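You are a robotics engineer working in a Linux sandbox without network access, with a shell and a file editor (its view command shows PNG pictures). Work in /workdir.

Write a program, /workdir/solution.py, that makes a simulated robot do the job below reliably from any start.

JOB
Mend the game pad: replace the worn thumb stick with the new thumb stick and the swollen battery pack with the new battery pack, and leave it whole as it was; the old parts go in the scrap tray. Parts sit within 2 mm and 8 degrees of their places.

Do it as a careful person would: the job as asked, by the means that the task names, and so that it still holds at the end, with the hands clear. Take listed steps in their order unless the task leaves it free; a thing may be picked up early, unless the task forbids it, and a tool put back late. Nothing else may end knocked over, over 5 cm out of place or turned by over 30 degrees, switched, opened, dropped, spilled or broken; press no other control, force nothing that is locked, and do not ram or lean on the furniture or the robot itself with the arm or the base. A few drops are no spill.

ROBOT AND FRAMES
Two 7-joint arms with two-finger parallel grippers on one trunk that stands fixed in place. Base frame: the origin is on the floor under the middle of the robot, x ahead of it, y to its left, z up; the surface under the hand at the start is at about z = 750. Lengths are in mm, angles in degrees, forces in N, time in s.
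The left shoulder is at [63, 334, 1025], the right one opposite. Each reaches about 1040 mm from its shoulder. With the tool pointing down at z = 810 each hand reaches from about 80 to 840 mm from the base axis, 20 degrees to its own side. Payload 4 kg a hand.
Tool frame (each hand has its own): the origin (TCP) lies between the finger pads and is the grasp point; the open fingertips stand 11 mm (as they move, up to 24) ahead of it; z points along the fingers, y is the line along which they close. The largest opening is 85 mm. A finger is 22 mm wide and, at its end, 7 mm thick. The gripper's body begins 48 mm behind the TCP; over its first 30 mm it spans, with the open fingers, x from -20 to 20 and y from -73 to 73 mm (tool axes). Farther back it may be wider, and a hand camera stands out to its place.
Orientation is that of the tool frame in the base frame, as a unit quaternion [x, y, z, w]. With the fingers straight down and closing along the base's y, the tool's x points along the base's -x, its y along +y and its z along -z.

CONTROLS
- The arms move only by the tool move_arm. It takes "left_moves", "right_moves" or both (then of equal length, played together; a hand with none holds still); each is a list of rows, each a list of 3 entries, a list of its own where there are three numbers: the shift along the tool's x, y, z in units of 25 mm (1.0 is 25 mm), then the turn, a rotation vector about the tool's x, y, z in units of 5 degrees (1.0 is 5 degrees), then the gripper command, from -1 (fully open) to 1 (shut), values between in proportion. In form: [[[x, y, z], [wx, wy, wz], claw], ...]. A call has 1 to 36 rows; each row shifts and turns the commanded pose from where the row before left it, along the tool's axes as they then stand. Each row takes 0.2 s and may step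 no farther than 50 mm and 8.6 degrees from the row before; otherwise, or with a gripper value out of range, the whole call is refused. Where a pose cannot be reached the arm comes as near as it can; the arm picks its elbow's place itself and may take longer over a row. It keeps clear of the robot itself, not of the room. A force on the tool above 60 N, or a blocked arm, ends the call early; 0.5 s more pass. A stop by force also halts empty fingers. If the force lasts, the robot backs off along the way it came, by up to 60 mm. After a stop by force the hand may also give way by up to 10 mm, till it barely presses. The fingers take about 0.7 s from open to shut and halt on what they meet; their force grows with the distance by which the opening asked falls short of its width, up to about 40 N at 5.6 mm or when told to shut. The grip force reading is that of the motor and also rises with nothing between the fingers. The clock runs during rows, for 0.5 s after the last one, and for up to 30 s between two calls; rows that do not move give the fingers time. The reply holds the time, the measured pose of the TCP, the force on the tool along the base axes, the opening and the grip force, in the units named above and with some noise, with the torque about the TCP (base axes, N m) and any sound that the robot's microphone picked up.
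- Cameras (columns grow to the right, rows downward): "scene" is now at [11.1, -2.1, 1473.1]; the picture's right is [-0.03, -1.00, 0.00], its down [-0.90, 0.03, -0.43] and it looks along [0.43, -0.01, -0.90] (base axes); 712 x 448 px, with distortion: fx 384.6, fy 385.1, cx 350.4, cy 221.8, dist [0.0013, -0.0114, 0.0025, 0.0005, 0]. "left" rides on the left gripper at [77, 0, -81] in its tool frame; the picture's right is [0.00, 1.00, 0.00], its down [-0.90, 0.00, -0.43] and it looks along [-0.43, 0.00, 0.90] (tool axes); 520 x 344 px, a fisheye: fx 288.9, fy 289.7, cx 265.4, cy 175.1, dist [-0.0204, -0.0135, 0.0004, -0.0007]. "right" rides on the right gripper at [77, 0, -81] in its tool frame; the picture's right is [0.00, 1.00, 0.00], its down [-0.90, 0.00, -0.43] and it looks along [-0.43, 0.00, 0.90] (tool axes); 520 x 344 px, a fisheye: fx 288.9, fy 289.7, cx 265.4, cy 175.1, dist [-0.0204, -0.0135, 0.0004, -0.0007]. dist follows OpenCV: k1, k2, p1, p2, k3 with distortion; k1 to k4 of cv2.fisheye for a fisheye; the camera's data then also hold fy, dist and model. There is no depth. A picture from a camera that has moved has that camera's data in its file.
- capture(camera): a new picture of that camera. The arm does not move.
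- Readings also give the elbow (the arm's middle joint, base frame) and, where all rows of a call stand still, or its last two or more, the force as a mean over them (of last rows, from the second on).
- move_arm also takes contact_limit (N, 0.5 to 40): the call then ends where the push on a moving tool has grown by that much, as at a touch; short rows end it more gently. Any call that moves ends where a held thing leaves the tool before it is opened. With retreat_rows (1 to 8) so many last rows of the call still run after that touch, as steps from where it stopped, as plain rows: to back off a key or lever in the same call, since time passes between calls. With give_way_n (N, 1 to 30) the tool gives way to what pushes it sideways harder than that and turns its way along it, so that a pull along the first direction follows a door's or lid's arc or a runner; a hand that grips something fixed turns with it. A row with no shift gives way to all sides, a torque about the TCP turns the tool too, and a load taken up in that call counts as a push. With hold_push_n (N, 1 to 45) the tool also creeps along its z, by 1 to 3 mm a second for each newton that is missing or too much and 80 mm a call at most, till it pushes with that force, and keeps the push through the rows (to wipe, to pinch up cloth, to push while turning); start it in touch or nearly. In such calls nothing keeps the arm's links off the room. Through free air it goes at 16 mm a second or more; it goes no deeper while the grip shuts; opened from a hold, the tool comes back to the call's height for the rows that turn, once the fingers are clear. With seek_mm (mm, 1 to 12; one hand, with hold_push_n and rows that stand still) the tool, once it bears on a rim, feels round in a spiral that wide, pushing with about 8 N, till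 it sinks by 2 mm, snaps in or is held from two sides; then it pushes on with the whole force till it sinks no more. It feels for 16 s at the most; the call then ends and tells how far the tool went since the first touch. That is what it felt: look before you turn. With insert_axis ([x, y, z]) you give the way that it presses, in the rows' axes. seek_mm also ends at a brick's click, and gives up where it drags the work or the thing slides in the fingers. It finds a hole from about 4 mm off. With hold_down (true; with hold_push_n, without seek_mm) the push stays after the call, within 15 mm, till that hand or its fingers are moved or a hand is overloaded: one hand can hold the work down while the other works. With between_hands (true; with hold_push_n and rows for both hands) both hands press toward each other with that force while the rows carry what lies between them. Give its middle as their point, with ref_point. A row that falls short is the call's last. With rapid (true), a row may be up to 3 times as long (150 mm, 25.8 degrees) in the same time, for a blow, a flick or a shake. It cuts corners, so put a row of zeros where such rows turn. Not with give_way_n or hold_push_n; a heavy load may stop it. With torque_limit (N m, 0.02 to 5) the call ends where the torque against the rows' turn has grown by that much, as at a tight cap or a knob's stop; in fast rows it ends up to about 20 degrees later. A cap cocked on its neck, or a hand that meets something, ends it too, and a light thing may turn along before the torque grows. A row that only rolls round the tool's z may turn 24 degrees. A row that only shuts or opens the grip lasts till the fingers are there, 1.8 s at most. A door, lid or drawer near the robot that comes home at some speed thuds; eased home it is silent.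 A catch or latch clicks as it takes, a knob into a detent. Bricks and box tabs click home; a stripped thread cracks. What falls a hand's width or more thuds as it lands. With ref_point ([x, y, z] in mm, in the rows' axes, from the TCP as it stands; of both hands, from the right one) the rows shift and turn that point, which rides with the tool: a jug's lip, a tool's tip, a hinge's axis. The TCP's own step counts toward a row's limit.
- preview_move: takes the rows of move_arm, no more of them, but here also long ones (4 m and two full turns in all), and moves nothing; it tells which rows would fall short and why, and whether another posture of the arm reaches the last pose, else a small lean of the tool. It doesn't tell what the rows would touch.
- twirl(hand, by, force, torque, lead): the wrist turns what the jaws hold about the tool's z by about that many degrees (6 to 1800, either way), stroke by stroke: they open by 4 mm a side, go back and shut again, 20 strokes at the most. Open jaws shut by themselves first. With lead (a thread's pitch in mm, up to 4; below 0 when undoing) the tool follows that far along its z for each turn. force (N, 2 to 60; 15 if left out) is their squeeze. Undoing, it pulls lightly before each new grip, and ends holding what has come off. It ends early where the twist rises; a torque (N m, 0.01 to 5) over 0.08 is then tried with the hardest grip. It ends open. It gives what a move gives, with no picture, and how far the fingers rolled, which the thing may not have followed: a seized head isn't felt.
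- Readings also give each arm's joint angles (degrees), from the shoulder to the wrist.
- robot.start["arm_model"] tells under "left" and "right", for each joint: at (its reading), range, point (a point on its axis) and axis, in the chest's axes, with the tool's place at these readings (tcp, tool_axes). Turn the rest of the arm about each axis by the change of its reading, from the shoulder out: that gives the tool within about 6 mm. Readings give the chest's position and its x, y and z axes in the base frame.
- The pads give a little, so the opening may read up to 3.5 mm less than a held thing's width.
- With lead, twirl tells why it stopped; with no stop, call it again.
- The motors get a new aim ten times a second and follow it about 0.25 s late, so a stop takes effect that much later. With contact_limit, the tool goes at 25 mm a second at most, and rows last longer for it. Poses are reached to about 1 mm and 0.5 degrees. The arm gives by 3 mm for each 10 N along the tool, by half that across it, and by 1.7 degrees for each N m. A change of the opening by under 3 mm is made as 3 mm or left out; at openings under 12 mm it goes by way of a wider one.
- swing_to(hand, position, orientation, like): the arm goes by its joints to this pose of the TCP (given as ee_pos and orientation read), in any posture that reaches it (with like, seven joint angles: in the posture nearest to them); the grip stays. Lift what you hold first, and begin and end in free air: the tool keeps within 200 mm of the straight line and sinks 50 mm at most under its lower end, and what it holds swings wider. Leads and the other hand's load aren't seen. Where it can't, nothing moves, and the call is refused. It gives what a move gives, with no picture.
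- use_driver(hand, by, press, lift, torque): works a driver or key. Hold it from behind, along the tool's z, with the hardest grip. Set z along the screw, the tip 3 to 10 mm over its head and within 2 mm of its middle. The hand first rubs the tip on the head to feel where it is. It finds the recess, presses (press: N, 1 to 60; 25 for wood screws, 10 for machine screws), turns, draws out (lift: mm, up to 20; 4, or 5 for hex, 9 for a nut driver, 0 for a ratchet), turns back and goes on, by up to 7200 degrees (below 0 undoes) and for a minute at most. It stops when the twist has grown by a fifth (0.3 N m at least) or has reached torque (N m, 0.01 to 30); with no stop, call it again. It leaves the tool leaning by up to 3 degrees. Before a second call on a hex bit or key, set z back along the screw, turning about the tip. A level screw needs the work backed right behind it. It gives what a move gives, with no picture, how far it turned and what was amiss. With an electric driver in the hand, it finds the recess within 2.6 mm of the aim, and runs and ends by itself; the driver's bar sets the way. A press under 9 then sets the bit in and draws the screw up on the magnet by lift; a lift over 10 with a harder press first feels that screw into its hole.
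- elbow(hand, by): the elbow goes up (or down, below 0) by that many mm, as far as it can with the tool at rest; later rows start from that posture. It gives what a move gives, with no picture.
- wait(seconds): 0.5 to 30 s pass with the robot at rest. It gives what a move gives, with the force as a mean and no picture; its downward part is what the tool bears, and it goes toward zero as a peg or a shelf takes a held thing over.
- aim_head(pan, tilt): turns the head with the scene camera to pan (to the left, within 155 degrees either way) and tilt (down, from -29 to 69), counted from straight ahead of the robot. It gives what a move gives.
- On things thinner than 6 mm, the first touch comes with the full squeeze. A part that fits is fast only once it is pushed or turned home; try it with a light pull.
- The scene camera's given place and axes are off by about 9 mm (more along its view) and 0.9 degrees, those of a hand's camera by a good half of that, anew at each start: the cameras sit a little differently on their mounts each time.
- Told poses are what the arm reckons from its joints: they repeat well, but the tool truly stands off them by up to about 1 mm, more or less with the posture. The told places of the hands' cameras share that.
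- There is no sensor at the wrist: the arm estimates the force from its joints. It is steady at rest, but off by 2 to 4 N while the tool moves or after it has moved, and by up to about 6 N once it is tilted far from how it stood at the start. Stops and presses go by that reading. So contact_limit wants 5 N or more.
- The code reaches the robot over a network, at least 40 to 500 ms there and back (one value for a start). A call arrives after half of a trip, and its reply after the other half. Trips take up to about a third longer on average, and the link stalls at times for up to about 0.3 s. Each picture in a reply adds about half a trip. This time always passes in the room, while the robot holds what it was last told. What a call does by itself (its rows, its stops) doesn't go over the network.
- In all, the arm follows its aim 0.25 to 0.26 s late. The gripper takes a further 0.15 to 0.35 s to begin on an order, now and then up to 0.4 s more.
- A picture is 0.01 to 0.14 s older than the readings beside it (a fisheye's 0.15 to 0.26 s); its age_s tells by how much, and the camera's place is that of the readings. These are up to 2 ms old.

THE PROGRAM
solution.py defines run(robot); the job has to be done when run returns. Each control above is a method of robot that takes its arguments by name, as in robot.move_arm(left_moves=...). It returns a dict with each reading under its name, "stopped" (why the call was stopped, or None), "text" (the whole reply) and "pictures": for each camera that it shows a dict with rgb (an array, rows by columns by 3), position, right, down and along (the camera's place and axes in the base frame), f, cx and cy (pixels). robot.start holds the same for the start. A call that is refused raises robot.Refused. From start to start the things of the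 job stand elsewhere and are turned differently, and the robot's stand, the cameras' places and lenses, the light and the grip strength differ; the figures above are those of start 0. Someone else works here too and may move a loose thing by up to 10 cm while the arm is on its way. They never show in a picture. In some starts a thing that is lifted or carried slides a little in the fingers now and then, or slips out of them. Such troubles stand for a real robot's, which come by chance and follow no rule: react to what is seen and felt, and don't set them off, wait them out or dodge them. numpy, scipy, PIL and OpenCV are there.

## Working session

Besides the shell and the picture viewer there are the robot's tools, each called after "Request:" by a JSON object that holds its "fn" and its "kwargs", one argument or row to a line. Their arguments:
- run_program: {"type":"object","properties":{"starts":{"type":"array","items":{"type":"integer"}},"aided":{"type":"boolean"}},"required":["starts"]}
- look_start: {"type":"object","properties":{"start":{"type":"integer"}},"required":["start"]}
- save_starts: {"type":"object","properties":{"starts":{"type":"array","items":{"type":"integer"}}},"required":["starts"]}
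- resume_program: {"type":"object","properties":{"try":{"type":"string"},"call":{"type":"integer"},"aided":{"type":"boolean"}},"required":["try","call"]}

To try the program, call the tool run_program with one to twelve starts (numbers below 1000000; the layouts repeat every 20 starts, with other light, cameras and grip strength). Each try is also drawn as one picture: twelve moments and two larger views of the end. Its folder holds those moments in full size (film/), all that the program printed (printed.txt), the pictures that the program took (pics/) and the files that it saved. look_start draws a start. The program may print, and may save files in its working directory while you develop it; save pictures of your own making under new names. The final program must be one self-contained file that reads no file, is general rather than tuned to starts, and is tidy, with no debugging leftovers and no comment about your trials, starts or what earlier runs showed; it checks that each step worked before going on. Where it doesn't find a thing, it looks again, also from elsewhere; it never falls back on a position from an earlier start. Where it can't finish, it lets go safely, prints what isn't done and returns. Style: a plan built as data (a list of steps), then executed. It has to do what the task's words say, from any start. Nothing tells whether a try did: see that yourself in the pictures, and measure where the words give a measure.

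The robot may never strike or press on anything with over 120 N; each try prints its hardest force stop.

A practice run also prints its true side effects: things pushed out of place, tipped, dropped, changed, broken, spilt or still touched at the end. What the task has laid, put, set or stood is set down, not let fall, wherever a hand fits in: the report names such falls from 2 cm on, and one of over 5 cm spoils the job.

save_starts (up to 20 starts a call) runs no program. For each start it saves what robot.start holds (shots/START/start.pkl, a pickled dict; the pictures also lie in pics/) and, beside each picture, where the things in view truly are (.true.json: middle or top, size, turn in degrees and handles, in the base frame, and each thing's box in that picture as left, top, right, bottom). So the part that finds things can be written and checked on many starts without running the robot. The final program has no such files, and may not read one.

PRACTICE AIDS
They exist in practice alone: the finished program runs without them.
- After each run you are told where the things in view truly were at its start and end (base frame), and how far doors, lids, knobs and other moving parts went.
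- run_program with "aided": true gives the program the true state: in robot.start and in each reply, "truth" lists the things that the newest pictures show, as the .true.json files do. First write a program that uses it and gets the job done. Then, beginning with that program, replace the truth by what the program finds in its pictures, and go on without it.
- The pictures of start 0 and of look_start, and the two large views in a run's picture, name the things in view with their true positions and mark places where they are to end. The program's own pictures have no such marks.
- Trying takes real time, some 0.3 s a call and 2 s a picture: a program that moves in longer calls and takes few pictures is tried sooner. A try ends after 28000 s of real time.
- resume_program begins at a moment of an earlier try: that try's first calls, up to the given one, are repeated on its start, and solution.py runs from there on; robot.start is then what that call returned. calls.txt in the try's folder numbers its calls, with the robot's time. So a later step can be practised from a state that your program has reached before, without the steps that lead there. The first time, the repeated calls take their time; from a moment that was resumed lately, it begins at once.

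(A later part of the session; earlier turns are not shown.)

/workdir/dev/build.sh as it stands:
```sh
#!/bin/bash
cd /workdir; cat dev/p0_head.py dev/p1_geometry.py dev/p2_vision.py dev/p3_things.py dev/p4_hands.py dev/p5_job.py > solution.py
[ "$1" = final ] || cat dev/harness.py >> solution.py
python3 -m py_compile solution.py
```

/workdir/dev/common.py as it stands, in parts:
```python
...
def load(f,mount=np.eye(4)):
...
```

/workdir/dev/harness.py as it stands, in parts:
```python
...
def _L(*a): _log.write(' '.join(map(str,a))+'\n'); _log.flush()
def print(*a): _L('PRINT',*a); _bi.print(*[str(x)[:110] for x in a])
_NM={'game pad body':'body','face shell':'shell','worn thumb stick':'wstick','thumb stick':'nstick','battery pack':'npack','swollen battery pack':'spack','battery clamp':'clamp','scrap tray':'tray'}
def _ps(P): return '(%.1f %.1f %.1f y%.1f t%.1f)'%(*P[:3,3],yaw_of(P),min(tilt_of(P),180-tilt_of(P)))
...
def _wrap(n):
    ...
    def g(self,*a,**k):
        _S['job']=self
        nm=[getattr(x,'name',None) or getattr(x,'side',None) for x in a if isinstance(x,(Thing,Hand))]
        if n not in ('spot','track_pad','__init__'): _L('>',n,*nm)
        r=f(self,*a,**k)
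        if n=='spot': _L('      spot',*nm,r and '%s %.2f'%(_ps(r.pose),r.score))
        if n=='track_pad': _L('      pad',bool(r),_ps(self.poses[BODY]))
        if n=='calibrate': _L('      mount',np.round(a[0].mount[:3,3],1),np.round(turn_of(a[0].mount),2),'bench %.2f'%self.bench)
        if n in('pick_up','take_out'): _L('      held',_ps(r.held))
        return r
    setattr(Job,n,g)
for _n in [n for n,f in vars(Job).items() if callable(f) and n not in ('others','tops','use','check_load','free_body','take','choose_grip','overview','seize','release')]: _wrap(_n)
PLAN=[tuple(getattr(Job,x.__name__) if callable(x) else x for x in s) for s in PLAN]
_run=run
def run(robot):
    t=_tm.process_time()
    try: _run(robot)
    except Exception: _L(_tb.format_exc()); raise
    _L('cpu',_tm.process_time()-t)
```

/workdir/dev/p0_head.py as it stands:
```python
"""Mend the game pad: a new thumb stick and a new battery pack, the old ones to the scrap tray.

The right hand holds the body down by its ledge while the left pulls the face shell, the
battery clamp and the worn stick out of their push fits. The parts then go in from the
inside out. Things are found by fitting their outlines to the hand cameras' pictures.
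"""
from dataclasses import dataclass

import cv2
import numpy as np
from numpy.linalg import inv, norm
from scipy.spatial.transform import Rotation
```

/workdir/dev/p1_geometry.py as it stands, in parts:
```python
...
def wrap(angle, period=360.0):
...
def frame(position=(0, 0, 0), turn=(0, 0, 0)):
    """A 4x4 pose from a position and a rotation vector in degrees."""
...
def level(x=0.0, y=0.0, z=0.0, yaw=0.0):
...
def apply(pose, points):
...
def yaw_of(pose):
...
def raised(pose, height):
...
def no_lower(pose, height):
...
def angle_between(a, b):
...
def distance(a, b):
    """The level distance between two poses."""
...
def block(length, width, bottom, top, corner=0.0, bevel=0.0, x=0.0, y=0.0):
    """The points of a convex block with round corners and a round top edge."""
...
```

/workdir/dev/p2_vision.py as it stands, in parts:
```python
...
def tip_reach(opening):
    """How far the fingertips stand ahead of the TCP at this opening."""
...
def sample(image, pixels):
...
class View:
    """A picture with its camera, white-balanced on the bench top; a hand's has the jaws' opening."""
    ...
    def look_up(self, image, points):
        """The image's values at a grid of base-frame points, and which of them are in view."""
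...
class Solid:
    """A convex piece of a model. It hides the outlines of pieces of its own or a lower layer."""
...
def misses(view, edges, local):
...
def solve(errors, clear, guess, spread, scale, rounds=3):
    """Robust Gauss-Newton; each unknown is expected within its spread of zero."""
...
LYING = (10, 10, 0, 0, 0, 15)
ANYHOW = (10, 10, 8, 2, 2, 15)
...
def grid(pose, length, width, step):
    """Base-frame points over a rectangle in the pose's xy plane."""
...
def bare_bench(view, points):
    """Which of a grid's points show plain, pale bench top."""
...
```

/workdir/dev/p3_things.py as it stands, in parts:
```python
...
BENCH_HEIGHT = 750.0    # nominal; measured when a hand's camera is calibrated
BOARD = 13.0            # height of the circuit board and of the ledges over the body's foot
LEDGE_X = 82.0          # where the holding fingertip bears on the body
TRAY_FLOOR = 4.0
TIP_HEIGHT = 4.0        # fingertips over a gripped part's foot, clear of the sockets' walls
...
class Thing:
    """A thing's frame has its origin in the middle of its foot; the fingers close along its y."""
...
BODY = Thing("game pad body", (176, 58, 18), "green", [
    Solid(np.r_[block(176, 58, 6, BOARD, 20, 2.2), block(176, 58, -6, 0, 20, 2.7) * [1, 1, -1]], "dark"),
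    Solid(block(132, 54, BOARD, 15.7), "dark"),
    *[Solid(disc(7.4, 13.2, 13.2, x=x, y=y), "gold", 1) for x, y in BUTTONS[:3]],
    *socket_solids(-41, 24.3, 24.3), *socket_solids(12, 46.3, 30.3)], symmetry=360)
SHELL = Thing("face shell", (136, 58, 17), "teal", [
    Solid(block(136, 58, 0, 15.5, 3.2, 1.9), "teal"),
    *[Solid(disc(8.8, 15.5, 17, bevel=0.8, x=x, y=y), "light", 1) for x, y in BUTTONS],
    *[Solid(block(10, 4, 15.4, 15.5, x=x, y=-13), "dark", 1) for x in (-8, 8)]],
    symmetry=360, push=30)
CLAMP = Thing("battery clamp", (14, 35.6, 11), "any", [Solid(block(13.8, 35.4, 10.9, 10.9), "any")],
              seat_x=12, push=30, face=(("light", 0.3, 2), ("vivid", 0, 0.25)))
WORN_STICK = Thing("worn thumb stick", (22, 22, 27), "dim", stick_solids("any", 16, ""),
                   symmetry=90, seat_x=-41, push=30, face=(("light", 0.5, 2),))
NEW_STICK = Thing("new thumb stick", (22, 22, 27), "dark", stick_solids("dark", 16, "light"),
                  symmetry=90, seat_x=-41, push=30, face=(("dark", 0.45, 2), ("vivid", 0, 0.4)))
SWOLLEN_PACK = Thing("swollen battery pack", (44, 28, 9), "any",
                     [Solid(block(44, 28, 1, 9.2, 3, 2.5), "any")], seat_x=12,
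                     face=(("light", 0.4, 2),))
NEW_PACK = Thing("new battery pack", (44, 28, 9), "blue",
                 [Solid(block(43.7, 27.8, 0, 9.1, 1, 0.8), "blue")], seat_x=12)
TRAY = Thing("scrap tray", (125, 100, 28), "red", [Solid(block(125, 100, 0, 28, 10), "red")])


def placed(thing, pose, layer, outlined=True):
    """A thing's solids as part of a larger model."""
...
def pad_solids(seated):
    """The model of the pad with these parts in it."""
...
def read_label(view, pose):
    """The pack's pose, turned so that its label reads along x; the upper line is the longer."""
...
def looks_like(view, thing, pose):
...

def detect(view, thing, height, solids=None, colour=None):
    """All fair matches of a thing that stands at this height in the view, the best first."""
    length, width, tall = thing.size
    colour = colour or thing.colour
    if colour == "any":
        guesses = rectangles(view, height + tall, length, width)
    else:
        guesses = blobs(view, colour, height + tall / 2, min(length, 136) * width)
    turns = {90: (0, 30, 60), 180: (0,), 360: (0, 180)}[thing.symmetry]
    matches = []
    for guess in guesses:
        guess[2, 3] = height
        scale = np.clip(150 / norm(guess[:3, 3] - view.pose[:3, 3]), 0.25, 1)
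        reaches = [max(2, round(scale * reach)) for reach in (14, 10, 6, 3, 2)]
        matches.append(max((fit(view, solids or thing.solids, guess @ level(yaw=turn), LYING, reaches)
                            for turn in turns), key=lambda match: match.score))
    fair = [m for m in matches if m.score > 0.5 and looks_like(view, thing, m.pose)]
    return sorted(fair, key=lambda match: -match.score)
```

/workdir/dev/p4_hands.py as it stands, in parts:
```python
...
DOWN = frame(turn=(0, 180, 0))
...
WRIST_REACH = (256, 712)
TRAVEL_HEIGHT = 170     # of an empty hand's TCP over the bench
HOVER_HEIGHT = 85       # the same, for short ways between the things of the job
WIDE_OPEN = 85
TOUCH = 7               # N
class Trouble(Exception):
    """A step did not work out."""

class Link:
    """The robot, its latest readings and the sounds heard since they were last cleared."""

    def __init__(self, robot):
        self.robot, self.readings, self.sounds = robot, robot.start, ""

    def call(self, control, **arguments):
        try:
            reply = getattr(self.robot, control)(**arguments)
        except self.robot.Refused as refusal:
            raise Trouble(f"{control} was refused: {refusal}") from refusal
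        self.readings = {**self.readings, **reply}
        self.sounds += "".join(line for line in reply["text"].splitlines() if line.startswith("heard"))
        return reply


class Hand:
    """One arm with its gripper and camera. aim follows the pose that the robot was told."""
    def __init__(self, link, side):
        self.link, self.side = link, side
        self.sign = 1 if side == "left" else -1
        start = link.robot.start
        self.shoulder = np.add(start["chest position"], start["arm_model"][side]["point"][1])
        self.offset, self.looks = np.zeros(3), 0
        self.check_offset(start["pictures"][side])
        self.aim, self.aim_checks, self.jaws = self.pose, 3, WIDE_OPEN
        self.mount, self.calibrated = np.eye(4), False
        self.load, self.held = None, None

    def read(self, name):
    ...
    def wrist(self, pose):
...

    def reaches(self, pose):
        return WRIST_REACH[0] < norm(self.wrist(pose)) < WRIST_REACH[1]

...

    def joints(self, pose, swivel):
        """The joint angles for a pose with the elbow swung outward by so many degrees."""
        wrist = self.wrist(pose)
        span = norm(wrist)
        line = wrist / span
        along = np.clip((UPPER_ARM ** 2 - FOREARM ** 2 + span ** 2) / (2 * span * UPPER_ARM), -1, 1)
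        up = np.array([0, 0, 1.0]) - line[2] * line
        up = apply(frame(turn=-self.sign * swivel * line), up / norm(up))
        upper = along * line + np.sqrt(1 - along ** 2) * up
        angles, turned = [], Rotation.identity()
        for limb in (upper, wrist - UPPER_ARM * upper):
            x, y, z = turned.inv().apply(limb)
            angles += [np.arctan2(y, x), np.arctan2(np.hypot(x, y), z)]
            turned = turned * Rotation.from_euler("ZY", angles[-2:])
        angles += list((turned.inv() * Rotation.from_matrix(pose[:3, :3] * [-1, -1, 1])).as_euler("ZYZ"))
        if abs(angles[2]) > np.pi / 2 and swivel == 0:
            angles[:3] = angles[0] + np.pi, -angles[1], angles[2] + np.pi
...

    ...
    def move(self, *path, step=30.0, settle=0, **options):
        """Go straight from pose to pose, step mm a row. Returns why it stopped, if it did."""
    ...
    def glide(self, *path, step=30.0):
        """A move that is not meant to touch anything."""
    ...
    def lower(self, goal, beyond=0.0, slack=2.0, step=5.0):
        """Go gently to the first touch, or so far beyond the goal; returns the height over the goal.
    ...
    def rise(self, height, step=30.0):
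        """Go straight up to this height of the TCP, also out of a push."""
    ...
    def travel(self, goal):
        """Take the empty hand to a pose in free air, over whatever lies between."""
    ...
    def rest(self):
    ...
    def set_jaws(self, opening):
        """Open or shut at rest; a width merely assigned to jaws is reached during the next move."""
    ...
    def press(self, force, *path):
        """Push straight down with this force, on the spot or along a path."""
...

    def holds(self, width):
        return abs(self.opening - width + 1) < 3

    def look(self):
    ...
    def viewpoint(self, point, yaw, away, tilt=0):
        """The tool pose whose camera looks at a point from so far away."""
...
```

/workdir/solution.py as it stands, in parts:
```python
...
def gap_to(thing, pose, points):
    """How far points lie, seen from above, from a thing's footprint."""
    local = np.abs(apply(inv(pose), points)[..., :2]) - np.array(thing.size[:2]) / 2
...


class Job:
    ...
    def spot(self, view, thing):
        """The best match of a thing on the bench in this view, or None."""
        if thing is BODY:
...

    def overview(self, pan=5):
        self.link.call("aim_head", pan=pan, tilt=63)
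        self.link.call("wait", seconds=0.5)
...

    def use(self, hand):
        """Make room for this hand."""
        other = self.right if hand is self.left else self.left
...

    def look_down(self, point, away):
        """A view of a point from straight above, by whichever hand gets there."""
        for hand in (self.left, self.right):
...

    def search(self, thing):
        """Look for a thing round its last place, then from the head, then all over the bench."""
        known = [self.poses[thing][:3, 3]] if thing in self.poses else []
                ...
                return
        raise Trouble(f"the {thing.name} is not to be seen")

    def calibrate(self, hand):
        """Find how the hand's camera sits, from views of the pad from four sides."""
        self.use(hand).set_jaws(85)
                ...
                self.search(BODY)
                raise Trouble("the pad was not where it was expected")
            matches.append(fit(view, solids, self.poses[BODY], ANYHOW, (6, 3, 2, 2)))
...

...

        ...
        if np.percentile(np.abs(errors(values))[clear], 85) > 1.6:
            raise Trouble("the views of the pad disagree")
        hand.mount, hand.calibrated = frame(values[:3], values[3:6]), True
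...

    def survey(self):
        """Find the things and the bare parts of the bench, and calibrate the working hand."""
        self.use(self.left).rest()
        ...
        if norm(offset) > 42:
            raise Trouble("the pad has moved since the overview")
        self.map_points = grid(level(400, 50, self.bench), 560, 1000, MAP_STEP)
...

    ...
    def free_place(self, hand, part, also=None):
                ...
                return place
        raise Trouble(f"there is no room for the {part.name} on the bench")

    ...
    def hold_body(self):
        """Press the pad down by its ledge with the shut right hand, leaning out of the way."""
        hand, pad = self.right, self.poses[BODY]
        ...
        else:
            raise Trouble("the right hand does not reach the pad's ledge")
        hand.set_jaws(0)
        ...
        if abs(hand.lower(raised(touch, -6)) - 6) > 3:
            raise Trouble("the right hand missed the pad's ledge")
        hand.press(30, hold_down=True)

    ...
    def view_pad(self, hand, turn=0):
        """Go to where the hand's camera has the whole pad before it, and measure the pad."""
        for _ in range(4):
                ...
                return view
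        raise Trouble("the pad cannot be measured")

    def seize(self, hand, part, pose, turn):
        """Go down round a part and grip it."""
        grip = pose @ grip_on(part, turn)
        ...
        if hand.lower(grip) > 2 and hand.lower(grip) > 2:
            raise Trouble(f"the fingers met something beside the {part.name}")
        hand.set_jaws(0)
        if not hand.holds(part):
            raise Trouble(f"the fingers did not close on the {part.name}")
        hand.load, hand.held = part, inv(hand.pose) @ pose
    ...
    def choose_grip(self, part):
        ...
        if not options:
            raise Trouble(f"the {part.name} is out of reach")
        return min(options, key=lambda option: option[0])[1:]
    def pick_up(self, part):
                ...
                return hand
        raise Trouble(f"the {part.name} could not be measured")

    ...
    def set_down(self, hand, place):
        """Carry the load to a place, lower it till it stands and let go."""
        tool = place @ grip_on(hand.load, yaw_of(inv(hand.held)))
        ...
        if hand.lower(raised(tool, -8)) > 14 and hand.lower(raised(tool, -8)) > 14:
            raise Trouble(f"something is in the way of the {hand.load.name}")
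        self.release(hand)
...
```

```bash
cd /workdir; python3 - <<'E'
s=open('dev/p3_things.py').read()
s=s.replace('''TRAY = Thing("scrap tray", (125, 100, 28), "red", [Solid(block(125, 100, 0, 28, 10), "red")])''','''TRAY = Thing("scrap tray", (125, 100, 28), "red",
             [Solid(np.r_[block(125, 100, 25, 28, 10, 1.5), block(119, 94, 0, 0, 10)], "red")])''')
s=s.replace('''def detect(view, thing, height, solids=None, colour=None):''','''def detect(view, thing, height, solids=None, colour=None, hints=()):''')
s=s.replace('''    for guess in guesses:
        guess[2, 3] = height
''','''    for guess in (*hints, *guesses):
        guess = level(*guess[:2, 3], height, yaw_of(guess))
''')
open('dev/p3_things.py','w').write(s)

s=open('dev/p4_hands.py').read()
s=s.replace('''        self.load, self.held = None, None
''','''        self.load, self.held, self.held_width = None, None, 0.0
''')
s=s.replace('''    def joints(self''','''    def turn_to(self, goal):
        """The turn about the upright to a goal's yaw, the way round that the last joint allows."""
        twist = self.twist(self.aim, self.read("joint angles")[6] - 150)
        turn = wrap(yaw_of(goal) - yaw_of(self.aim))
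        ends_at = self.twist(goal, twist - self.sign * turn - 180)
        return turn if -165 < ends_at < max(165, twist + 8) else turn + 360 * self.sign * np.sign(ends_at)

    def joints(self''')
open('dev/p4_hands.py','w').write(s)
E
cat > dev/p5_job.py <<'E'
# ---------------------------------------------------------------- the job

MAP_STEP = 2.5
CARRY_HEIGHTS = (33, 48)    # of a carried part's foot over the bench
JAW_ROOM = 12               # how much wider than a part the jaws are as they go round it
TRIES = 6


def gap_to(thing, pose, points):
    """How far points lie, seen from above, from a thing's footprint."""
    flat = level(*pose[:3, 3], yaw_of(pose))
    local = np.abs(apply(inv(flat), points)[..., :2]) - np.array(thing.size[:2]) / 2
    return norm(np.maximum(local, 0), axis=-1)


def strain(twist):
    return max(0.0, abs(twist) - 110)


@dataclass
class Grip:
    """A way to take a part; tool is the tool's pose in the part's frame."""
    hand: Hand
    tool: np.ndarray
    width: float


class Job:
    def __init__(self, robot):
        self.link = Link(robot)
        self.left, self.right = Hand(self.link, "left"), Hand(self.link, "right")
        self.bench = BENCH_HEIGHT
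        self.poses = {}
        self.seated = [SHELL, CLAMP, WORN_STICK, SWOLLEN_PACK]
        self.scrapped = []
        self.body_held = False
        self.head_offset = np.zeros(3)
        self.map_points, self.map_bare = None, None

    # ------------------------------------------------------------ finding things

    def spot(self, view, thing):
        """The best match of a thing on the bench in this view, or None."""
        known = self.poses.get(thing)
        hints = [] if known is None else [known]
        if thing is BODY:
            colour = "teal" if SHELL in self.seated else "green"
            matches = detect(view, BODY, self.bench, pad_solids(self.seated), colour, hints)
        else:
            matches = detect(view, thing, self.bench, hints=hints)
        if thing not in (BODY, TRAY):
            matches = [m for m in matches
                       if all(gap_to(other, pose, m.pose[:3, 3]) > 3 for other, pose in self.others(thing))]
        matches = [m for m in matches if 120 < m.pose[0, 3] < 700 and abs(m.pose[1, 3]) < 520
                   and m.score > (0.5 if view.tool is None else 0.62)]
        if not matches:
            return None
        match = max(matches, key=lambda m: m.score - sum(distance(m.pose, hint) for hint in hints) / 500)
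        if thing is NEW_PACK:
            match.pose = read_label(view, match.pose)
        elif hints:
            change = yaw_of(match.pose) - yaw_of(known)
            match.pose = match.pose @ level(yaw=wrap(change, thing.symmetry) - change)
        self.poses[thing] = match.pose
        return match

    def overview(self):
        """The bench from the head, with both arms out of the way."""
        self.free_body()
        self.use(self.left).rest()
        self.link.call("aim_head", pan=5, tilt=63)
        picture = self.link.call("capture", camera="scene")["pictures"]["scene"]
        return View({**picture, "position": picture["position"] + self.head_offset}, np.eye(4))

    def use(self, hand):
        """Make room for this hand."""
        if hand is self.right or not self.body_held:
            self.free_body()
            (self.right if hand is self.left else self.left).rest()
        return hand

    def look_down(self, point, away):
        """A view of a point from straight above, by whichever hand gets there."""
        for hand in (self.left, self.right):
            for turn in sorted(range(-180, 180, 30), key=abs):
                place = hand.viewpoint(point, yaw_of(hand.aim) + turn, away, 20)
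                if hand.reaches(place) and abs(hand.twist(place)) < 135:
                    self.use(hand).jaws = WIDE_OPEN
                    hand.travel(place)
                    return hand.look()
        return None

    def search(self, thing):
        """Look for a thing round its last place, then from the head, then all over the bench."""
        self.free_body()
        known = [self.poses[thing][:3, 3]] if thing in self.poses else []
        sweep = [(x, y, self.bench) for x in (320, 480) for y in (280, 50, -180)]
        for point in known + [None] + sweep:
            view = self.overview() if point is None else self.look_down(point, 270)
            if view and self.spot(view, thing):
                return
        raise Trouble(f"the {thing.name} is not to be seen")

    def calibrate(self, hand):
        """Find how the hand's camera sits, from views of the pad from four sides."""
        self.use(hand).jaws = WIDE_OPEN
        solids, matches = pad_solids(self.seated), []
        for twist, tilt in ((-125, 22), (-45, 0), (45, 22), (125, 0)):
            middle = raised(self.poses[BODY], 20)[:3, 3]
            x, y, _ = middle - hand.shoulder
            yaw = np.degrees(np.arctan2(y, x)) + 180 - hand.sign * twist
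            hand.travel(hand.viewpoint(middle, yaw, 205, tilt))
            view = hand.look()
            if not self.spot(view, BODY):
                self.search(BODY)
                raise Trouble("the pad was not where it was expected")
            matches.append(fit(view, solids, self.poses[BODY], ANYHOW, (6, 3, 2, 2)))
        clear = np.concatenate([m.edges[3] for m in matches])

        def errors(values):
            mount, pad = frame(values[:3], values[3:6]), self.poses[BODY] @ level(*values[6:])
            return np.concatenate([misses(m.view, m.edges, inv(m.view.told @ mount) @ pad) for m in matches])

        values = np.zeros(10)
        for scale in (50, 5, 1.5):
            values = solve(errors, clear, values, [5, 5, 5, 1, 1, 1, 20, 20, 0.3, 5], scale)
        if np.percentile(np.abs(errors(values))[clear], 85) > 1.6:
            raise Trouble("the views of the pad disagree")
        hand.mount, hand.calibrated = frame(values[:3], values[3:6]), True
        self.poses[BODY] = self.poses[BODY] @ level(*values[6:])
        self.bench = self.poses[BODY][2, 3]

    def survey(self):
        """Find the things and the bare parts of the bench, and calibrate the working hand."""
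        self.head_offset = np.zeros(3)
        view = self.overview()
        missing = [t for t in (BODY, TRAY, NEW_STICK, NEW_PACK) if not self.spot(view, t)]
        if BODY in missing:
            self.search(BODY)
        first_seen = self.poses[BODY]
        if self.left.calibrated:
            self.search(BODY)
        else:
            self.calibrate(self.left)
        self.head_offset = (self.poses[BODY] - first_seen)[:3, 3] * [1, 1, 0]
        if norm(self.head_offset) > 42:
            raise Trouble("the pad has moved since the overview")
        self.map_points = grid(level(400, 50, self.bench), 560, 1000, MAP_STEP)
        self.map_bare = bare_bench(view, self.map_points - self.head_offset)
        for thing in {TRAY, NEW_STICK, NEW_PACK} - set(missing):
            self.poses[thing] = frame(self.head_offset) @ self.poses[thing]
        for thing in missing:
            self.search(thing)

    def track_pad(self, hand, view):
        """Refit the pad in a view by this hand; tells whether it is there."""
        for _ in range(2):
            solids = pad_solids(self.seated)
            if hand.load:
                solids = solids + placed(hand.load, inv(self.poses[BODY]) @ view.tool @ hand.held, 9, False)
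            match = fit(view, solids, self.poses[BODY])
            if len(match.edges[0]) < 80:
                match = fit(view, solids, self.poses[BODY], (3, 3, 0, 0, 0, 0), (6, 3, 2))
            if match.score > 0.68:
                self.poses[BODY] = match.pose
                return True
            if not self.spot(view, BODY):
                break
        return False

    def view_pad(self, hand, turn):
        """Go to where the hand's camera has the whole pad before it, and measure the pad."""
        for _ in range(4):
            pad = self.poses[BODY]
            self.use(hand).jaws = WIDE_OPEN
            hand.travel(pad @ level(yaw=turn) @ level(-5, 0, 115) @ DOWN)
            if not self.track_pad(hand, hand.look()):
                self.search(BODY)
            elif distance(pad, self.poses[BODY]) < 15 and angle_between(pad, self.poses[BODY]) < 10:
                return
        raise Trouble("the pad cannot be measured")

    def tray_floor(self, view):
        """Points over the tray's floor, and which of them show a part lying there."""
        points = grid(raised(self.poses[TRAY], TRAY_FLOOR + 5), 108, 82, 1)
        red, seen = view.look_up(view.colour("red"), points)
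        return points, seen & (red < 0.3)

    # ------------------------------------------------------------ room on the bench

    def others(self, part):
        """The other things that stand on the bench, with their poses."""
        return [(thing, pose) for thing, pose in self.poses.items()
                if thing is not part and thing not in self.seated + self.scrapped]

    def top_near(self, part, points, margin):
        """For each point, the top of the highest thing but this part within a margin of it."""
        things = self.others(part) + [(p, self.poses[BODY] @ p.seat) for p in self.seated]
        return np.max([np.where(gap_to(thing, pose, points) <= margin, pose[2, 3] + thing.size[2], self.bench)
                       for thing, pose in things], axis=0)

    def free_place(self, hand):
        """The nearest pose on bare bench for the part in this hand, with room for the fingers."""
        part, points, now = hand.load, self.map_points, hand.aim @ hand.held
        bare = cv2.medianBlur(self.map_bare.astype(np.uint8), 5) > 0
        bare &= self.top_near(part, points, 18) <= self.bench
        bare &= points[..., 0] < max(pose[0, 3] for _, pose in self.others(part)) + 45
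        holder = self.poses[BODY] @ level(130)
        room = cv2.distanceTransform(np.pad(bare, 1).astype(np.uint8), cv2.DIST_L2, 5)[1:-1, 1:-1] * MAP_STEP
        length, width, _ = part.size
        shape = np.r_[grid(level(), length, width, 7).reshape(-1, 3),
                      grid(inv(hand.held), 24, hand.held_width + 40, 8).reshape(-1, 3)]
        middles = points[::3, ::3][room[::3, ::3] > min(length, width) / 2]
        options = []
        for turn in range(-90, 91, 15):
            cells = (middles[:, None] + apply(level(yaw=yaw_of(now) + turn), shape) - points[0, 0]) / MAP_STEP
            margins = sample(room, cells[..., :2]).min(1)
            costs = (norm(middles[:, :2] - now[:2, 3], axis=1) + 0.8 * abs(turn)
                     - 12 * np.minimum(margins, 18))
            options += [(costs[i], i, turn) for i in np.flatnonzero(margins > 2)]
        for _, index, turn in sorted(options):
            place = level(*middles[index], yaw_of(now) + turn)
            tool = place @ inv(hand.held)
            if (hand.reaches(tool, 20) and abs(hand.turn_to(tool)) < 100
                    and not (self.body_held and distance(place, holder) < 170)):
                return place
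        raise Trouble(f"there is no room for the {part.name} on the bench")

    def carry(self, hand, goal):
        """Carry the load to above a tool pose, low, but with room for it to slide in the fingers."""
        part, start, turn = hand.load, hand.aim, hand.turn_to(goal)
        shape = apply(hand.held, grid(level(), max(part.size[0], 24), part.size[1] + 16, 4))
        path = []
        for share in np.linspace(0, 1, int(max(distance(start, goal) / 15, abs(turn) / 7.5)) + 2):
            tool = level(yaw=(share - 1) * turn) @ goal
            tool[:2, 3] = (1 - share) * start[:2, 3] + share * goal[:2, 3]
            top = self.top_near(part, apply(tool, shape), 26).max() - self.bench
            tool[2, 3] = self.bench + max(np.clip(top + 17, *CARRY_HEIGHTS), top + 6) + hand.held[2, 3]
            path.append(tool)
        hand.glide(raised(start, path[0][2, 3] - start[2, 3]), *path, step=18)
        hand.check_load()

    # ------------------------------------------------------------ holding the body

    def hold_body(self):
        """Press the pad down by its ledge with the shut right hand, leaning out of the way."""
        hand, pad = self.right, self.poses[BODY]
        for pitch in (0, 12, 22, 32):
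            corner = (11 * np.sign(pitch), 7, tip_reach(0))
            touch = (pad @ level(LEDGE_X, 5 * np.sign(pitch), BOARD, -90) @ DOWN @ frame(turn=(25, 0, 0))
                     @ frame(turn=(0, -pitch, 0)) @ inv(frame(corner)))
            if hand.reaches(touch):
                break
        else:
            raise Trouble("the right hand does not reach the pad's ledge")
        hand.set_jaws(0)
        hand.travel(raised(touch, 35))
        self.body_held = True
        if (not self.track_pad(self.left, self.left.look())
                or distance(pad @ level(LEDGE_X), self.poses[BODY] @ level(LEDGE_X)) > 2):
            raise Trouble("the pad has moved")
        if abs(hand.lower(touch, beyond=6)) > 3.5:
            raise Trouble("the right hand missed the pad's ledge")
        hand.press(30)

    def free_body(self):
        if self.body_held:
            self.body_held = False
            self.right.rise(self.bench + TRAVEL_HEIGHT + 15, step=20)
            self.right.rest()

    # ------------------------------------------------------------ taking parts

    def seize(self, grip, part, pose):
        """Go down round a part and grip it."""
        hand, tool = grip.hand, pose @ grip.tool
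        near = tool @ level(z=-part.size[2] - 8)
        hand.jaws = grip.width + JAW_ROOM
        hand.glide(no_lower(near, hand.aim[2, 3]), near, step=12)
        if hand.lower(tool) > 3:
            raise Trouble(f"the fingers met something beside the {part.name}")
        hand.set_jaws(0)
        if not hand.holds(grip.width):
            hand.set_jaws(0)
        if not hand.holds(grip.width):
            raise Trouble(f"the fingers did not close on the {part.name}")
        hand.load, hand.held_width = part, grip.width
        hand.held = inv(hand.pose) @ pose

    def take_out(self, part):
        """Draw a part out of the pad with the left hand, its camera away from the holding hand."""
        hand = self.left
        turn = 0 if part.push else self.easy_turn(hand)
        self.view_pad(hand, turn)
        if part.push and not self.body_held:
            self.hold_body()
        seat = self.poses[BODY] @ part.seat
        self.link.sounds = ""
        self.seize(Grip(hand, grip_on(part.size[1], turn), part.size[1]), part, seat)
        gripped = hand.aim
        hand.move(raised(gripped, 16), step=2, settle=2)
        if part.push and "pop" not in self.link.sounds and not self.came_free(hand):
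            hand.lower(gripped)
            self.release(hand)
            raise Trouble(f"the {part.name} did not come free")
        self.seated.remove(part)
        self.poses[part] = seat
        hand.check_load()
        return hand

    def came_free(self, hand):
        """Whether the load hangs level and easy in the fingers while the pad stays on the bench."""
        view = hand.look()
        return (hand.holds(hand.held_width) and abs(hand.read("force")[2]) < TOUCH
                and not hand.load_has_slid(view) and self.track_pad(hand, view))

    def easy_turn(self, hand):
        """The tool's turn on the pad, along it or against it, that suits this hand's last joint."""
        return min((0, 180), key=lambda turn: abs(hand.twist(self.poses[BODY] @ grip_on(0, turn))))

    def choose_grip(self, part):
        """The best way to take a loose part: with room for the fingers, and handy for its seat."""
        pose, options = self.poses[part], []
        for hand in (self.left, self.right):
            for turn in (0, 90, 180, 270):
                width = part.size[1 - turn // 90 % 2]
                if width + JAW_ROOM > WIDE_OPEN:
                    continue
                tips = np.array([grid(pose @ level(yaw=turn) @ level(0, side * (width / 2 + 8), TIP_HEIGHT),
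                                      22, 14, 2) for side in (-1, 1)])
                lift = max(0, (self.top_near(part, tips, 0.5) + 0.7 - tips[..., 2]).max())
                grip = Grip(hand, raised(grip_on(width, turn), min(lift, part.size[2] / 3)), width)
                tool = pose @ grip.tool
                if hand.reaches(tool) and hand.reaches(raised(tool, 60)):
                    unhandy = abs(wrap(turn - self.easy_turn(hand), 90 if part.symmetry == 90 else 360))
                    options.append((400 * lift + 700 * (hand is self.right) + 900 * (unhandy == 90)
                                    + 300 * (unhandy == 180) + abs(hand.twist(tool) - 40), grip))
        if not options:
            raise Trouble(f"the {part.name} is out of reach")
        return min(options, key=lambda option: option[0])[1]

    def pick_up(self, part):
        """Take a loose part, after a last look from just above it."""
        for _ in range(5):
            grip = self.choose_grip(part)
            hand = grip.hand
            if not hand.calibrated:
                self.calibrate(hand)
            expected = self.poses[part]
            self.use(hand).jaws = min(grip.width + 40, WIDE_OPEN)
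            hand.travel(expected @ grip.tool @ level(z=-55))
            if not self.spot(hand.look(), part):
                self.search(part)
            elif distance(expected, self.poses[part]) < 15 and angle_between(expected, self.poses[part]) < 12:
                self.seize(grip, part, self.poses[part])
                view = hand.look()
                hand.held = inv(view.tool) @ fit(view, part.solids, self.poses[part], LYING, (5, 3, 2)).pose
                hand.glide(raised(hand.aim, 15), step=5)
                hand.check_load()
                return hand
        raise Trouble(f"the {part.name} could not be measured")

    # ------------------------------------------------------------ leaving parts

    def release(self, hand):
        pose = hand.pose @ hand.held
        self.poses[hand.load] = level(*pose[:2, 3], self.bench, yaw_of(pose))
        hand.load = None
        hand.set_jaws(hand.held_width + JAW_ROOM)
        hand.rise(self.bench + HOVER_HEIGHT + 10, step=12)

    def set_down(self, hand, place):
        """Carry the load to a place, lower it till it stands and let go."""
        tool = place @ inv(hand.held)
        self.carry(hand, tool)
        if hand.lower(tool, beyond=8, slack=4) > 18:
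            raise Trouble(f"something is in the way of the {hand.load.name}")
        self.release(hand)

    def put_away(self, hand):
        """Set the load down on bare bench and see it lying there."""
        part = hand.load
        self.set_down(hand, self.free_place(hand))
        if not self.spot(hand.look(), part):
            self.search(part)

    def line_up(self, hand):
        """Bring the load to just over its seat; returns the tool's pose with the part home."""
        part = hand.load
        wanted = grip_on(0, self.easy_turn(hand))
        home = min((part.seat @ level(yaw=turn) @ inv(hand.held)
                    for turn in range(0, 360, 90 if part.symmetry == 90 else 360)),
                   key=lambda tool: angle_between(tool, wanted))
        for _ in range(3):
            pad = self.poses[BODY]
            self.carry(hand, pad @ home @ level(-45))
            if not self.track_pad(hand, hand.look()):
                raise Moved(BODY)
            if distance(pad, self.poses[BODY]) < 15:
                break
        self.carry(hand, self.poses[BODY] @ home)
        if hand.lower(raised(self.poses[BODY] @ home, 10)) > 2:
            raise Trouble(f"the {part.name} met something over its seat")
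        view = hand.look()
        if hand.load_has_slid(view):
            raise Trouble(f"the {part.name} has slid in the fingers")
        pad = self.poses[BODY]
        if not self.track_pad(hand, view) or distance(pad @ home, self.poses[BODY] @ home) > 4:
            raise Moved(BODY)
        return self.poses[BODY] @ home

    def drive_home(self, hand, home):
        """Ease the load into its seat; a push fit is pressed till it snaps."""
        part = hand.load
        self.link.sounds = ""
        hand.move(raised(home, 8), step=2)
        if hand.lower(home, beyond=3, slack=4, step=2) > 7:
            raise Trouble(f"the {part.name} did not enter its seat")
        hand.check_load()
        if part.push:
            hand.press(part.push)
        if "snap" in self.link.sounds:
            return
        hand.wiggle()
        if part.push:
            hand.press(part.push + 6)
        if not ("snap" in self.link.sounds or not part.push and hand.pose[2, 3] - home[2, 3] < 2.3):
            raise Trouble(f"the {part.name} did not go home")

    # ------------------------------------------------------------ the steps

    def set_aside(self, part):
        if part in self.seated:
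            self.put_away(self.take_out(part))

    def scrap(self, part):
        hand = self.take_out(part) if part in self.seated else self.pick_up(part)
        self.free_body()
        tray = self.poses[TRAY]
        x, y, _ = tray[:3, 3] - hand.shoulder
        twist = np.clip(hand.read("joint angles")[6], -130, 130)
        yaw = np.degrees(np.arctan2(y, x)) + 180 - hand.sign * twist
        self.carry(hand, level(*tray[:3, 3], yaw) @ level(20) @ DOWN)
        view = hand.look()
        if not self.spot(view, TRAY):
            raise Moved(TRAY)
        spot = apply(self.poses[TRAY], (23 if self.scrapped else -26, 0, TRAY_FLOOR))
        self.set_down(hand, level(*spot, yaw_of(hand.aim @ hand.held)))
        points, covered = self.tray_floor(hand.look())
        if covered[norm(points - spot, axis=-1) < 14].mean() < 0.4:
            raise Trouble(f"the {part.name} is not to be seen in the tray")
        self.scrapped.append(part)

    def install(self, part):
        hand = self.pick_up(part)
        self.drive_home(hand, self.line_up(hand))
        self.release(hand)
        self.seated.append(part)
        view = hand.look()
        if not (self.track_pad(hand, view) and sits_at(view, part, self.poses[BODY] @ part.seat)):
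            self.seated.remove(part)
            raise Trouble(f"the {part.name} does not sit in its place")

    def finish(self):
        self.use(self.left).rest()

    # ------------------------------------------------------------ when a step fails

    def let_go(self):
        """Set down what a hand holds, and take both hands off the work."""
        for hand in (self.left, self.right):
            if hand.load and hand.opening > 3:
                hand.held_width = hand.opening
                hand.rise(self.bench + CARRY_HEIGHTS[1] + hand.held[2, 3], step=8)
                self.free_body()
                self.put_away(hand)
            elif hand.load:
                self.release(hand)
        self.free_body()
        for hand in (self.left, self.right):
            if hand.pose[2, 3] < self.bench + HOVER_HEIGHT - 10:
                hand.set_jaws(max(hand.jaws, hand.opening + 4))
                hand.rise(self.bench + HOVER_HEIGHT, step=12)

    def carry_out(self, step):
        """Try a step till it works; tells whether it did."""
        lost = None
        for _ in range(TRIES):
            try:
                if lost is not None:
                    self.let_go()
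                    for thing in lost:
                        self.search(thing)
                step.action(self, *step.parts)
                return True
            except Trouble as trouble:
                print(f"{step.words}: {trouble}")
                lost = [trouble.thing] if isinstance(trouble, Moved) else []
        return False


@dataclass
class Step:
    words: str
    action: object
    parts: tuple = ()


PLAN = [
    Step("find the things", Job.survey),
    Step("take the face shell off", Job.set_aside, (SHELL,)),
    Step("take the battery clamp off", Job.set_aside, (CLAMP,)),
    Step("scrap the worn thumb stick", Job.scrap, (WORN_STICK,)),
    Step("fit the new thumb stick", Job.install, (NEW_STICK,)),
    Step("scrap the swollen battery pack", Job.scrap, (SWOLLEN_PACK,)),
    Step("fit the new battery pack", Job.install, (NEW_PACK,)),
    Step("put the battery clamp back", Job.install, (CLAMP,)),
    Step("put the face shell back", Job.install, (SHELL,)),
    Step("take the hands clear", Job.finish),
]


def run(robot):
    job = Job(robot)
    for number, step in enumerate(PLAN):
        if not job.carry_out(step):
            job.let_go()
            print("Not done:", "; ".join(left.words for left in PLAN[number:]))
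            return
    print("The game pad is mended.")
E
python3 - <<'E'
s=open('dev/p4_hands.py').read()
s=s.replace('''class Link:''','''class Moved(Trouble):
    def __init__(self, thing):
        super().__init__(f"the {thing.name} is not where it was")
        self.thing = thing


def grip_on(width, turn):
    """The tool's pose in the frame of a part of this width that it grips."""
    return level(z=TIP_HEIGHT + tip_reach(width), yaw=turn) @ DOWN


class Link:''')
s=s.replace('''    def reaches(self, pose):
        return WRIST_REACH[0] < norm(self.wrist(pose)) < WRIST_REACH[1]''','''    def reaches(self, pose, margin=0):
        return WRIST_REACH[0] + margin < norm(self.wrist(pose)) < WRIST_REACH[1] - margin''')
s=s.replace('''    def holds(self, width):
        return abs(self.opening - width + 1) < 3
''','''    def wiggle(self):
        """Rub the load round in a small spiral under a light push, so that it finds its seat."""
        self.press(8, *[self.aim @ level(radius * np.cos(angle), radius * np.sin(angle), 0, 1.5 * np.sin(1.5 * angle))
                        for radius, angle in zip(np.linspace(1, 2.6, 16), np.linspace(0, 4 * np.pi, 16))], self.aim)

    def holds(self, width):
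        return abs(self.opening - width + 1) < 3

    def check_load(self):
        if not self.holds(self.held_width):
            raise Trouble(f"the {self.load.name} has slipped")

    def load_has_slid(self, view):
        """Whether the load shows elsewhere in the picture than where it was gripped."""
        before = view.tool @ self.held
        match = fit(view, self.load.solids, before, (4, 0.5, 0, 0, 0, 1), (8, 4, 2))
        return match.score < 0.45 or distance(before, match.pose) > 1.5
''')
open('dev/p4_hands.py','w').write(s)
s=open('dev/p3_things.py').read()
s=s.replace('''def detect(''','''def sits_at(view, part, seat):
    """Whether a part shows in its seat. The black stick has no outline in its black socket."""
    if part is NEW_STICK:
        return looks_like(view, part, seat)
    match = fit(view, part.solids, seat, LYING, (6, 3, 2))
    return match.score > 0.55 and distance(match.pose, seat) < 1.6 and angle_between(match.pose, seat) < 4


def detect(''')
open('dev/p3_things.py','w').write(s)

s=open('dev/harness.py').read()
s=s.replace("""PLAN=[tuple(getattr(Job,x.__name__) if callable(x) else x for x in s) for s in PLAN]""","""for _s in PLAN: _s.action=getattr(Job,_s.action.__name__)
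_fit=fit
def fit(*a,**k):
    m=_fit(*a,**k); import sys
    n=sys._getframe(1).f_code.co_name
    if n in('load_has_slid','sits_at','track_pad'): _L('      fit',n[:5],_ps(inv(a[2])@m.pose),'%.2f'%m.score,len(m.edges[0]))
    return m""")
s=s.replace("('others','tops','use','check_load','free_body','take','choose_grip','overview','seize','release')","('others','top_near','use','free_body','choose_grip','overview','seize','release','easy_turn','tray_floor','carry_out','carry','set_down','free_place')")
s=s.replace("_bi.print(*[str(x)[:110] for x in a])","_bi.print(*[str(x)[:100] for x in a])")
s=s.replace("    t=_tm.process_time()\n","    t=_tm.process_time(); _L('wall',_tm.strftime('%X'))\n").replace("_L('cpu',_tm.process_time()-t)","_L('cpu',_tm.process_time()-t,'wall',_tm.strftime('%X'))")
s=s.replace("        if n=='track_pad': _L('      pad',bool(r),_ps(self.poses[BODY]))\n","")
open('dev/harness.py','w').write(s)
E
dev/build.sh; python3 - <<'E'
import json
for s in range(20):
    T={}
    for c in ('scene','left','right'):
        T.update({t['name']:t for t in json.load(open(f'/workdir/shots/{s}/pics/000_{c}.true.json'))['things'] if 'centre' in t})
    print(s,*['%s %d,%d,%d'%(n[:5],*T[n]['centre'][:2],T[n]['yaw']) if n in T else '-' for n in ('game pad body','thumb stick','battery pack','scrap tray','heating plate','heating plate plug')],sep=' | ')
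E
```

```text
0 | game  394,47,-64 | thumb 393,262,-17 | batte 284,225,107 | scrap 350,-155,-90 | - | heati 555,-130,90
1 | game  455,15,-129 | thumb 311,132,-121 | batte 366,168,69 | scrap 350,-205,-90 | heati 640,100,90 | heati 555,-180,90
2 | game  462,-4,-122 | thumb 388,209,-149 | batte 477,153,171 | scrap 350,-205,-90 | heati 640,100,90 | heati 555,-180,90
3 | game  505,-119,-102 | thumb 392,136,172 | batte 387,45,-141 | scrap 329,-73,-17 | heati 640,0,90 | heati 555,-280,90
4 | game  372,19,-45 | thumb 438,300,-124 | batte 250,172,74 | scrap 300,-155,-90 | heati 590,150,90 | heati 505,-130,90
5 | game  340,-13,-68 | thumb 416,118,37 | batte 500,42,-73 | scrap 350,-255,-90 | heati 640,50,90 | heati 555,-230,90
6 | game  330,-57,-63 | thumb 263,94,2 | batte 265,212,63 | scrap 300,-255,-90 | heati 590,50,90 | heati 505,-230,90
7 | game  426,81,-45 | thumb 349,228,60 | batte 442,214,5 | scrap 350,-155,-90 | heati 640,150,90 | heati 555,-130,90
8 | game  409,32,-58 | thumb 241,166,167 | batte 438,214,13 | scrap 300,-205,-90 | heati 590,100,90 | heati 505,-180,90
9 | game  426,91,-139 | thumb 331,304,163 | batte 403,247,-140 | scrap 350,-105,-90 | heati 640,200,90 | heati 555,-80,90
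10 | game  382,30,-48 | thumb 354,251,159 | batte 325,155,7 | scrap 350,-155,-90 | heati 640,150,90 | heati 555,-130,90
11 | game  438,58,-136 | thumb 397,269,-10 | batte 497,211,-35 | scrap 350,-155,-90 | heati 640,150,90 | heati 555,-130,90
12 | game  434,38,-122 | thumb 347,246,50 | batte 284,188,-88 | scrap 300,-155,-90 | heati 590,150,90 | heati 505,-130,90
13 | game  421,-30,-132 | thumb 422,162,-30 | batte 501,104,163 | scrap 350,-205,-90 | heati 640,100,90 | heati 555,-180,90
14 | game  295,-68,-104 | thumb 298,70,72 | batte 326,206,-84 | scrap 300,-255,-90 | heati 590,50,90 | heati 505,-230,90
15 | game  469,88,-41 | thumb 418,225,-176 | batte 296,311,-121 | scrap 350,-105,-90 | heati 640,200,90 | heati 555,-80,90
16 | game  344,73,-137 | thumb 329,222,82 | batte 496,243,26 | scrap 350,-105,-90 | heati 640,200,90 | heati 555,-80,90
17 | game  440,143,-83 | thumb 418,302,173 | batte 355,212,-80 | scrap 350,-105,-90 | heati 640,200,90 | heati 555,-80,90
18 | game  488,92,-83 | thumb 390,176,-131 | batte 311,217,-170 | scrap 350,-205,-90 | - | heati 555,-180,90
19 | game  357,70,-123 | thumb 343,219,-153 | batte 359,288,-10 | scrap 350,-105,-90 | heati 640,200,90 | heati 555,-80,90
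```

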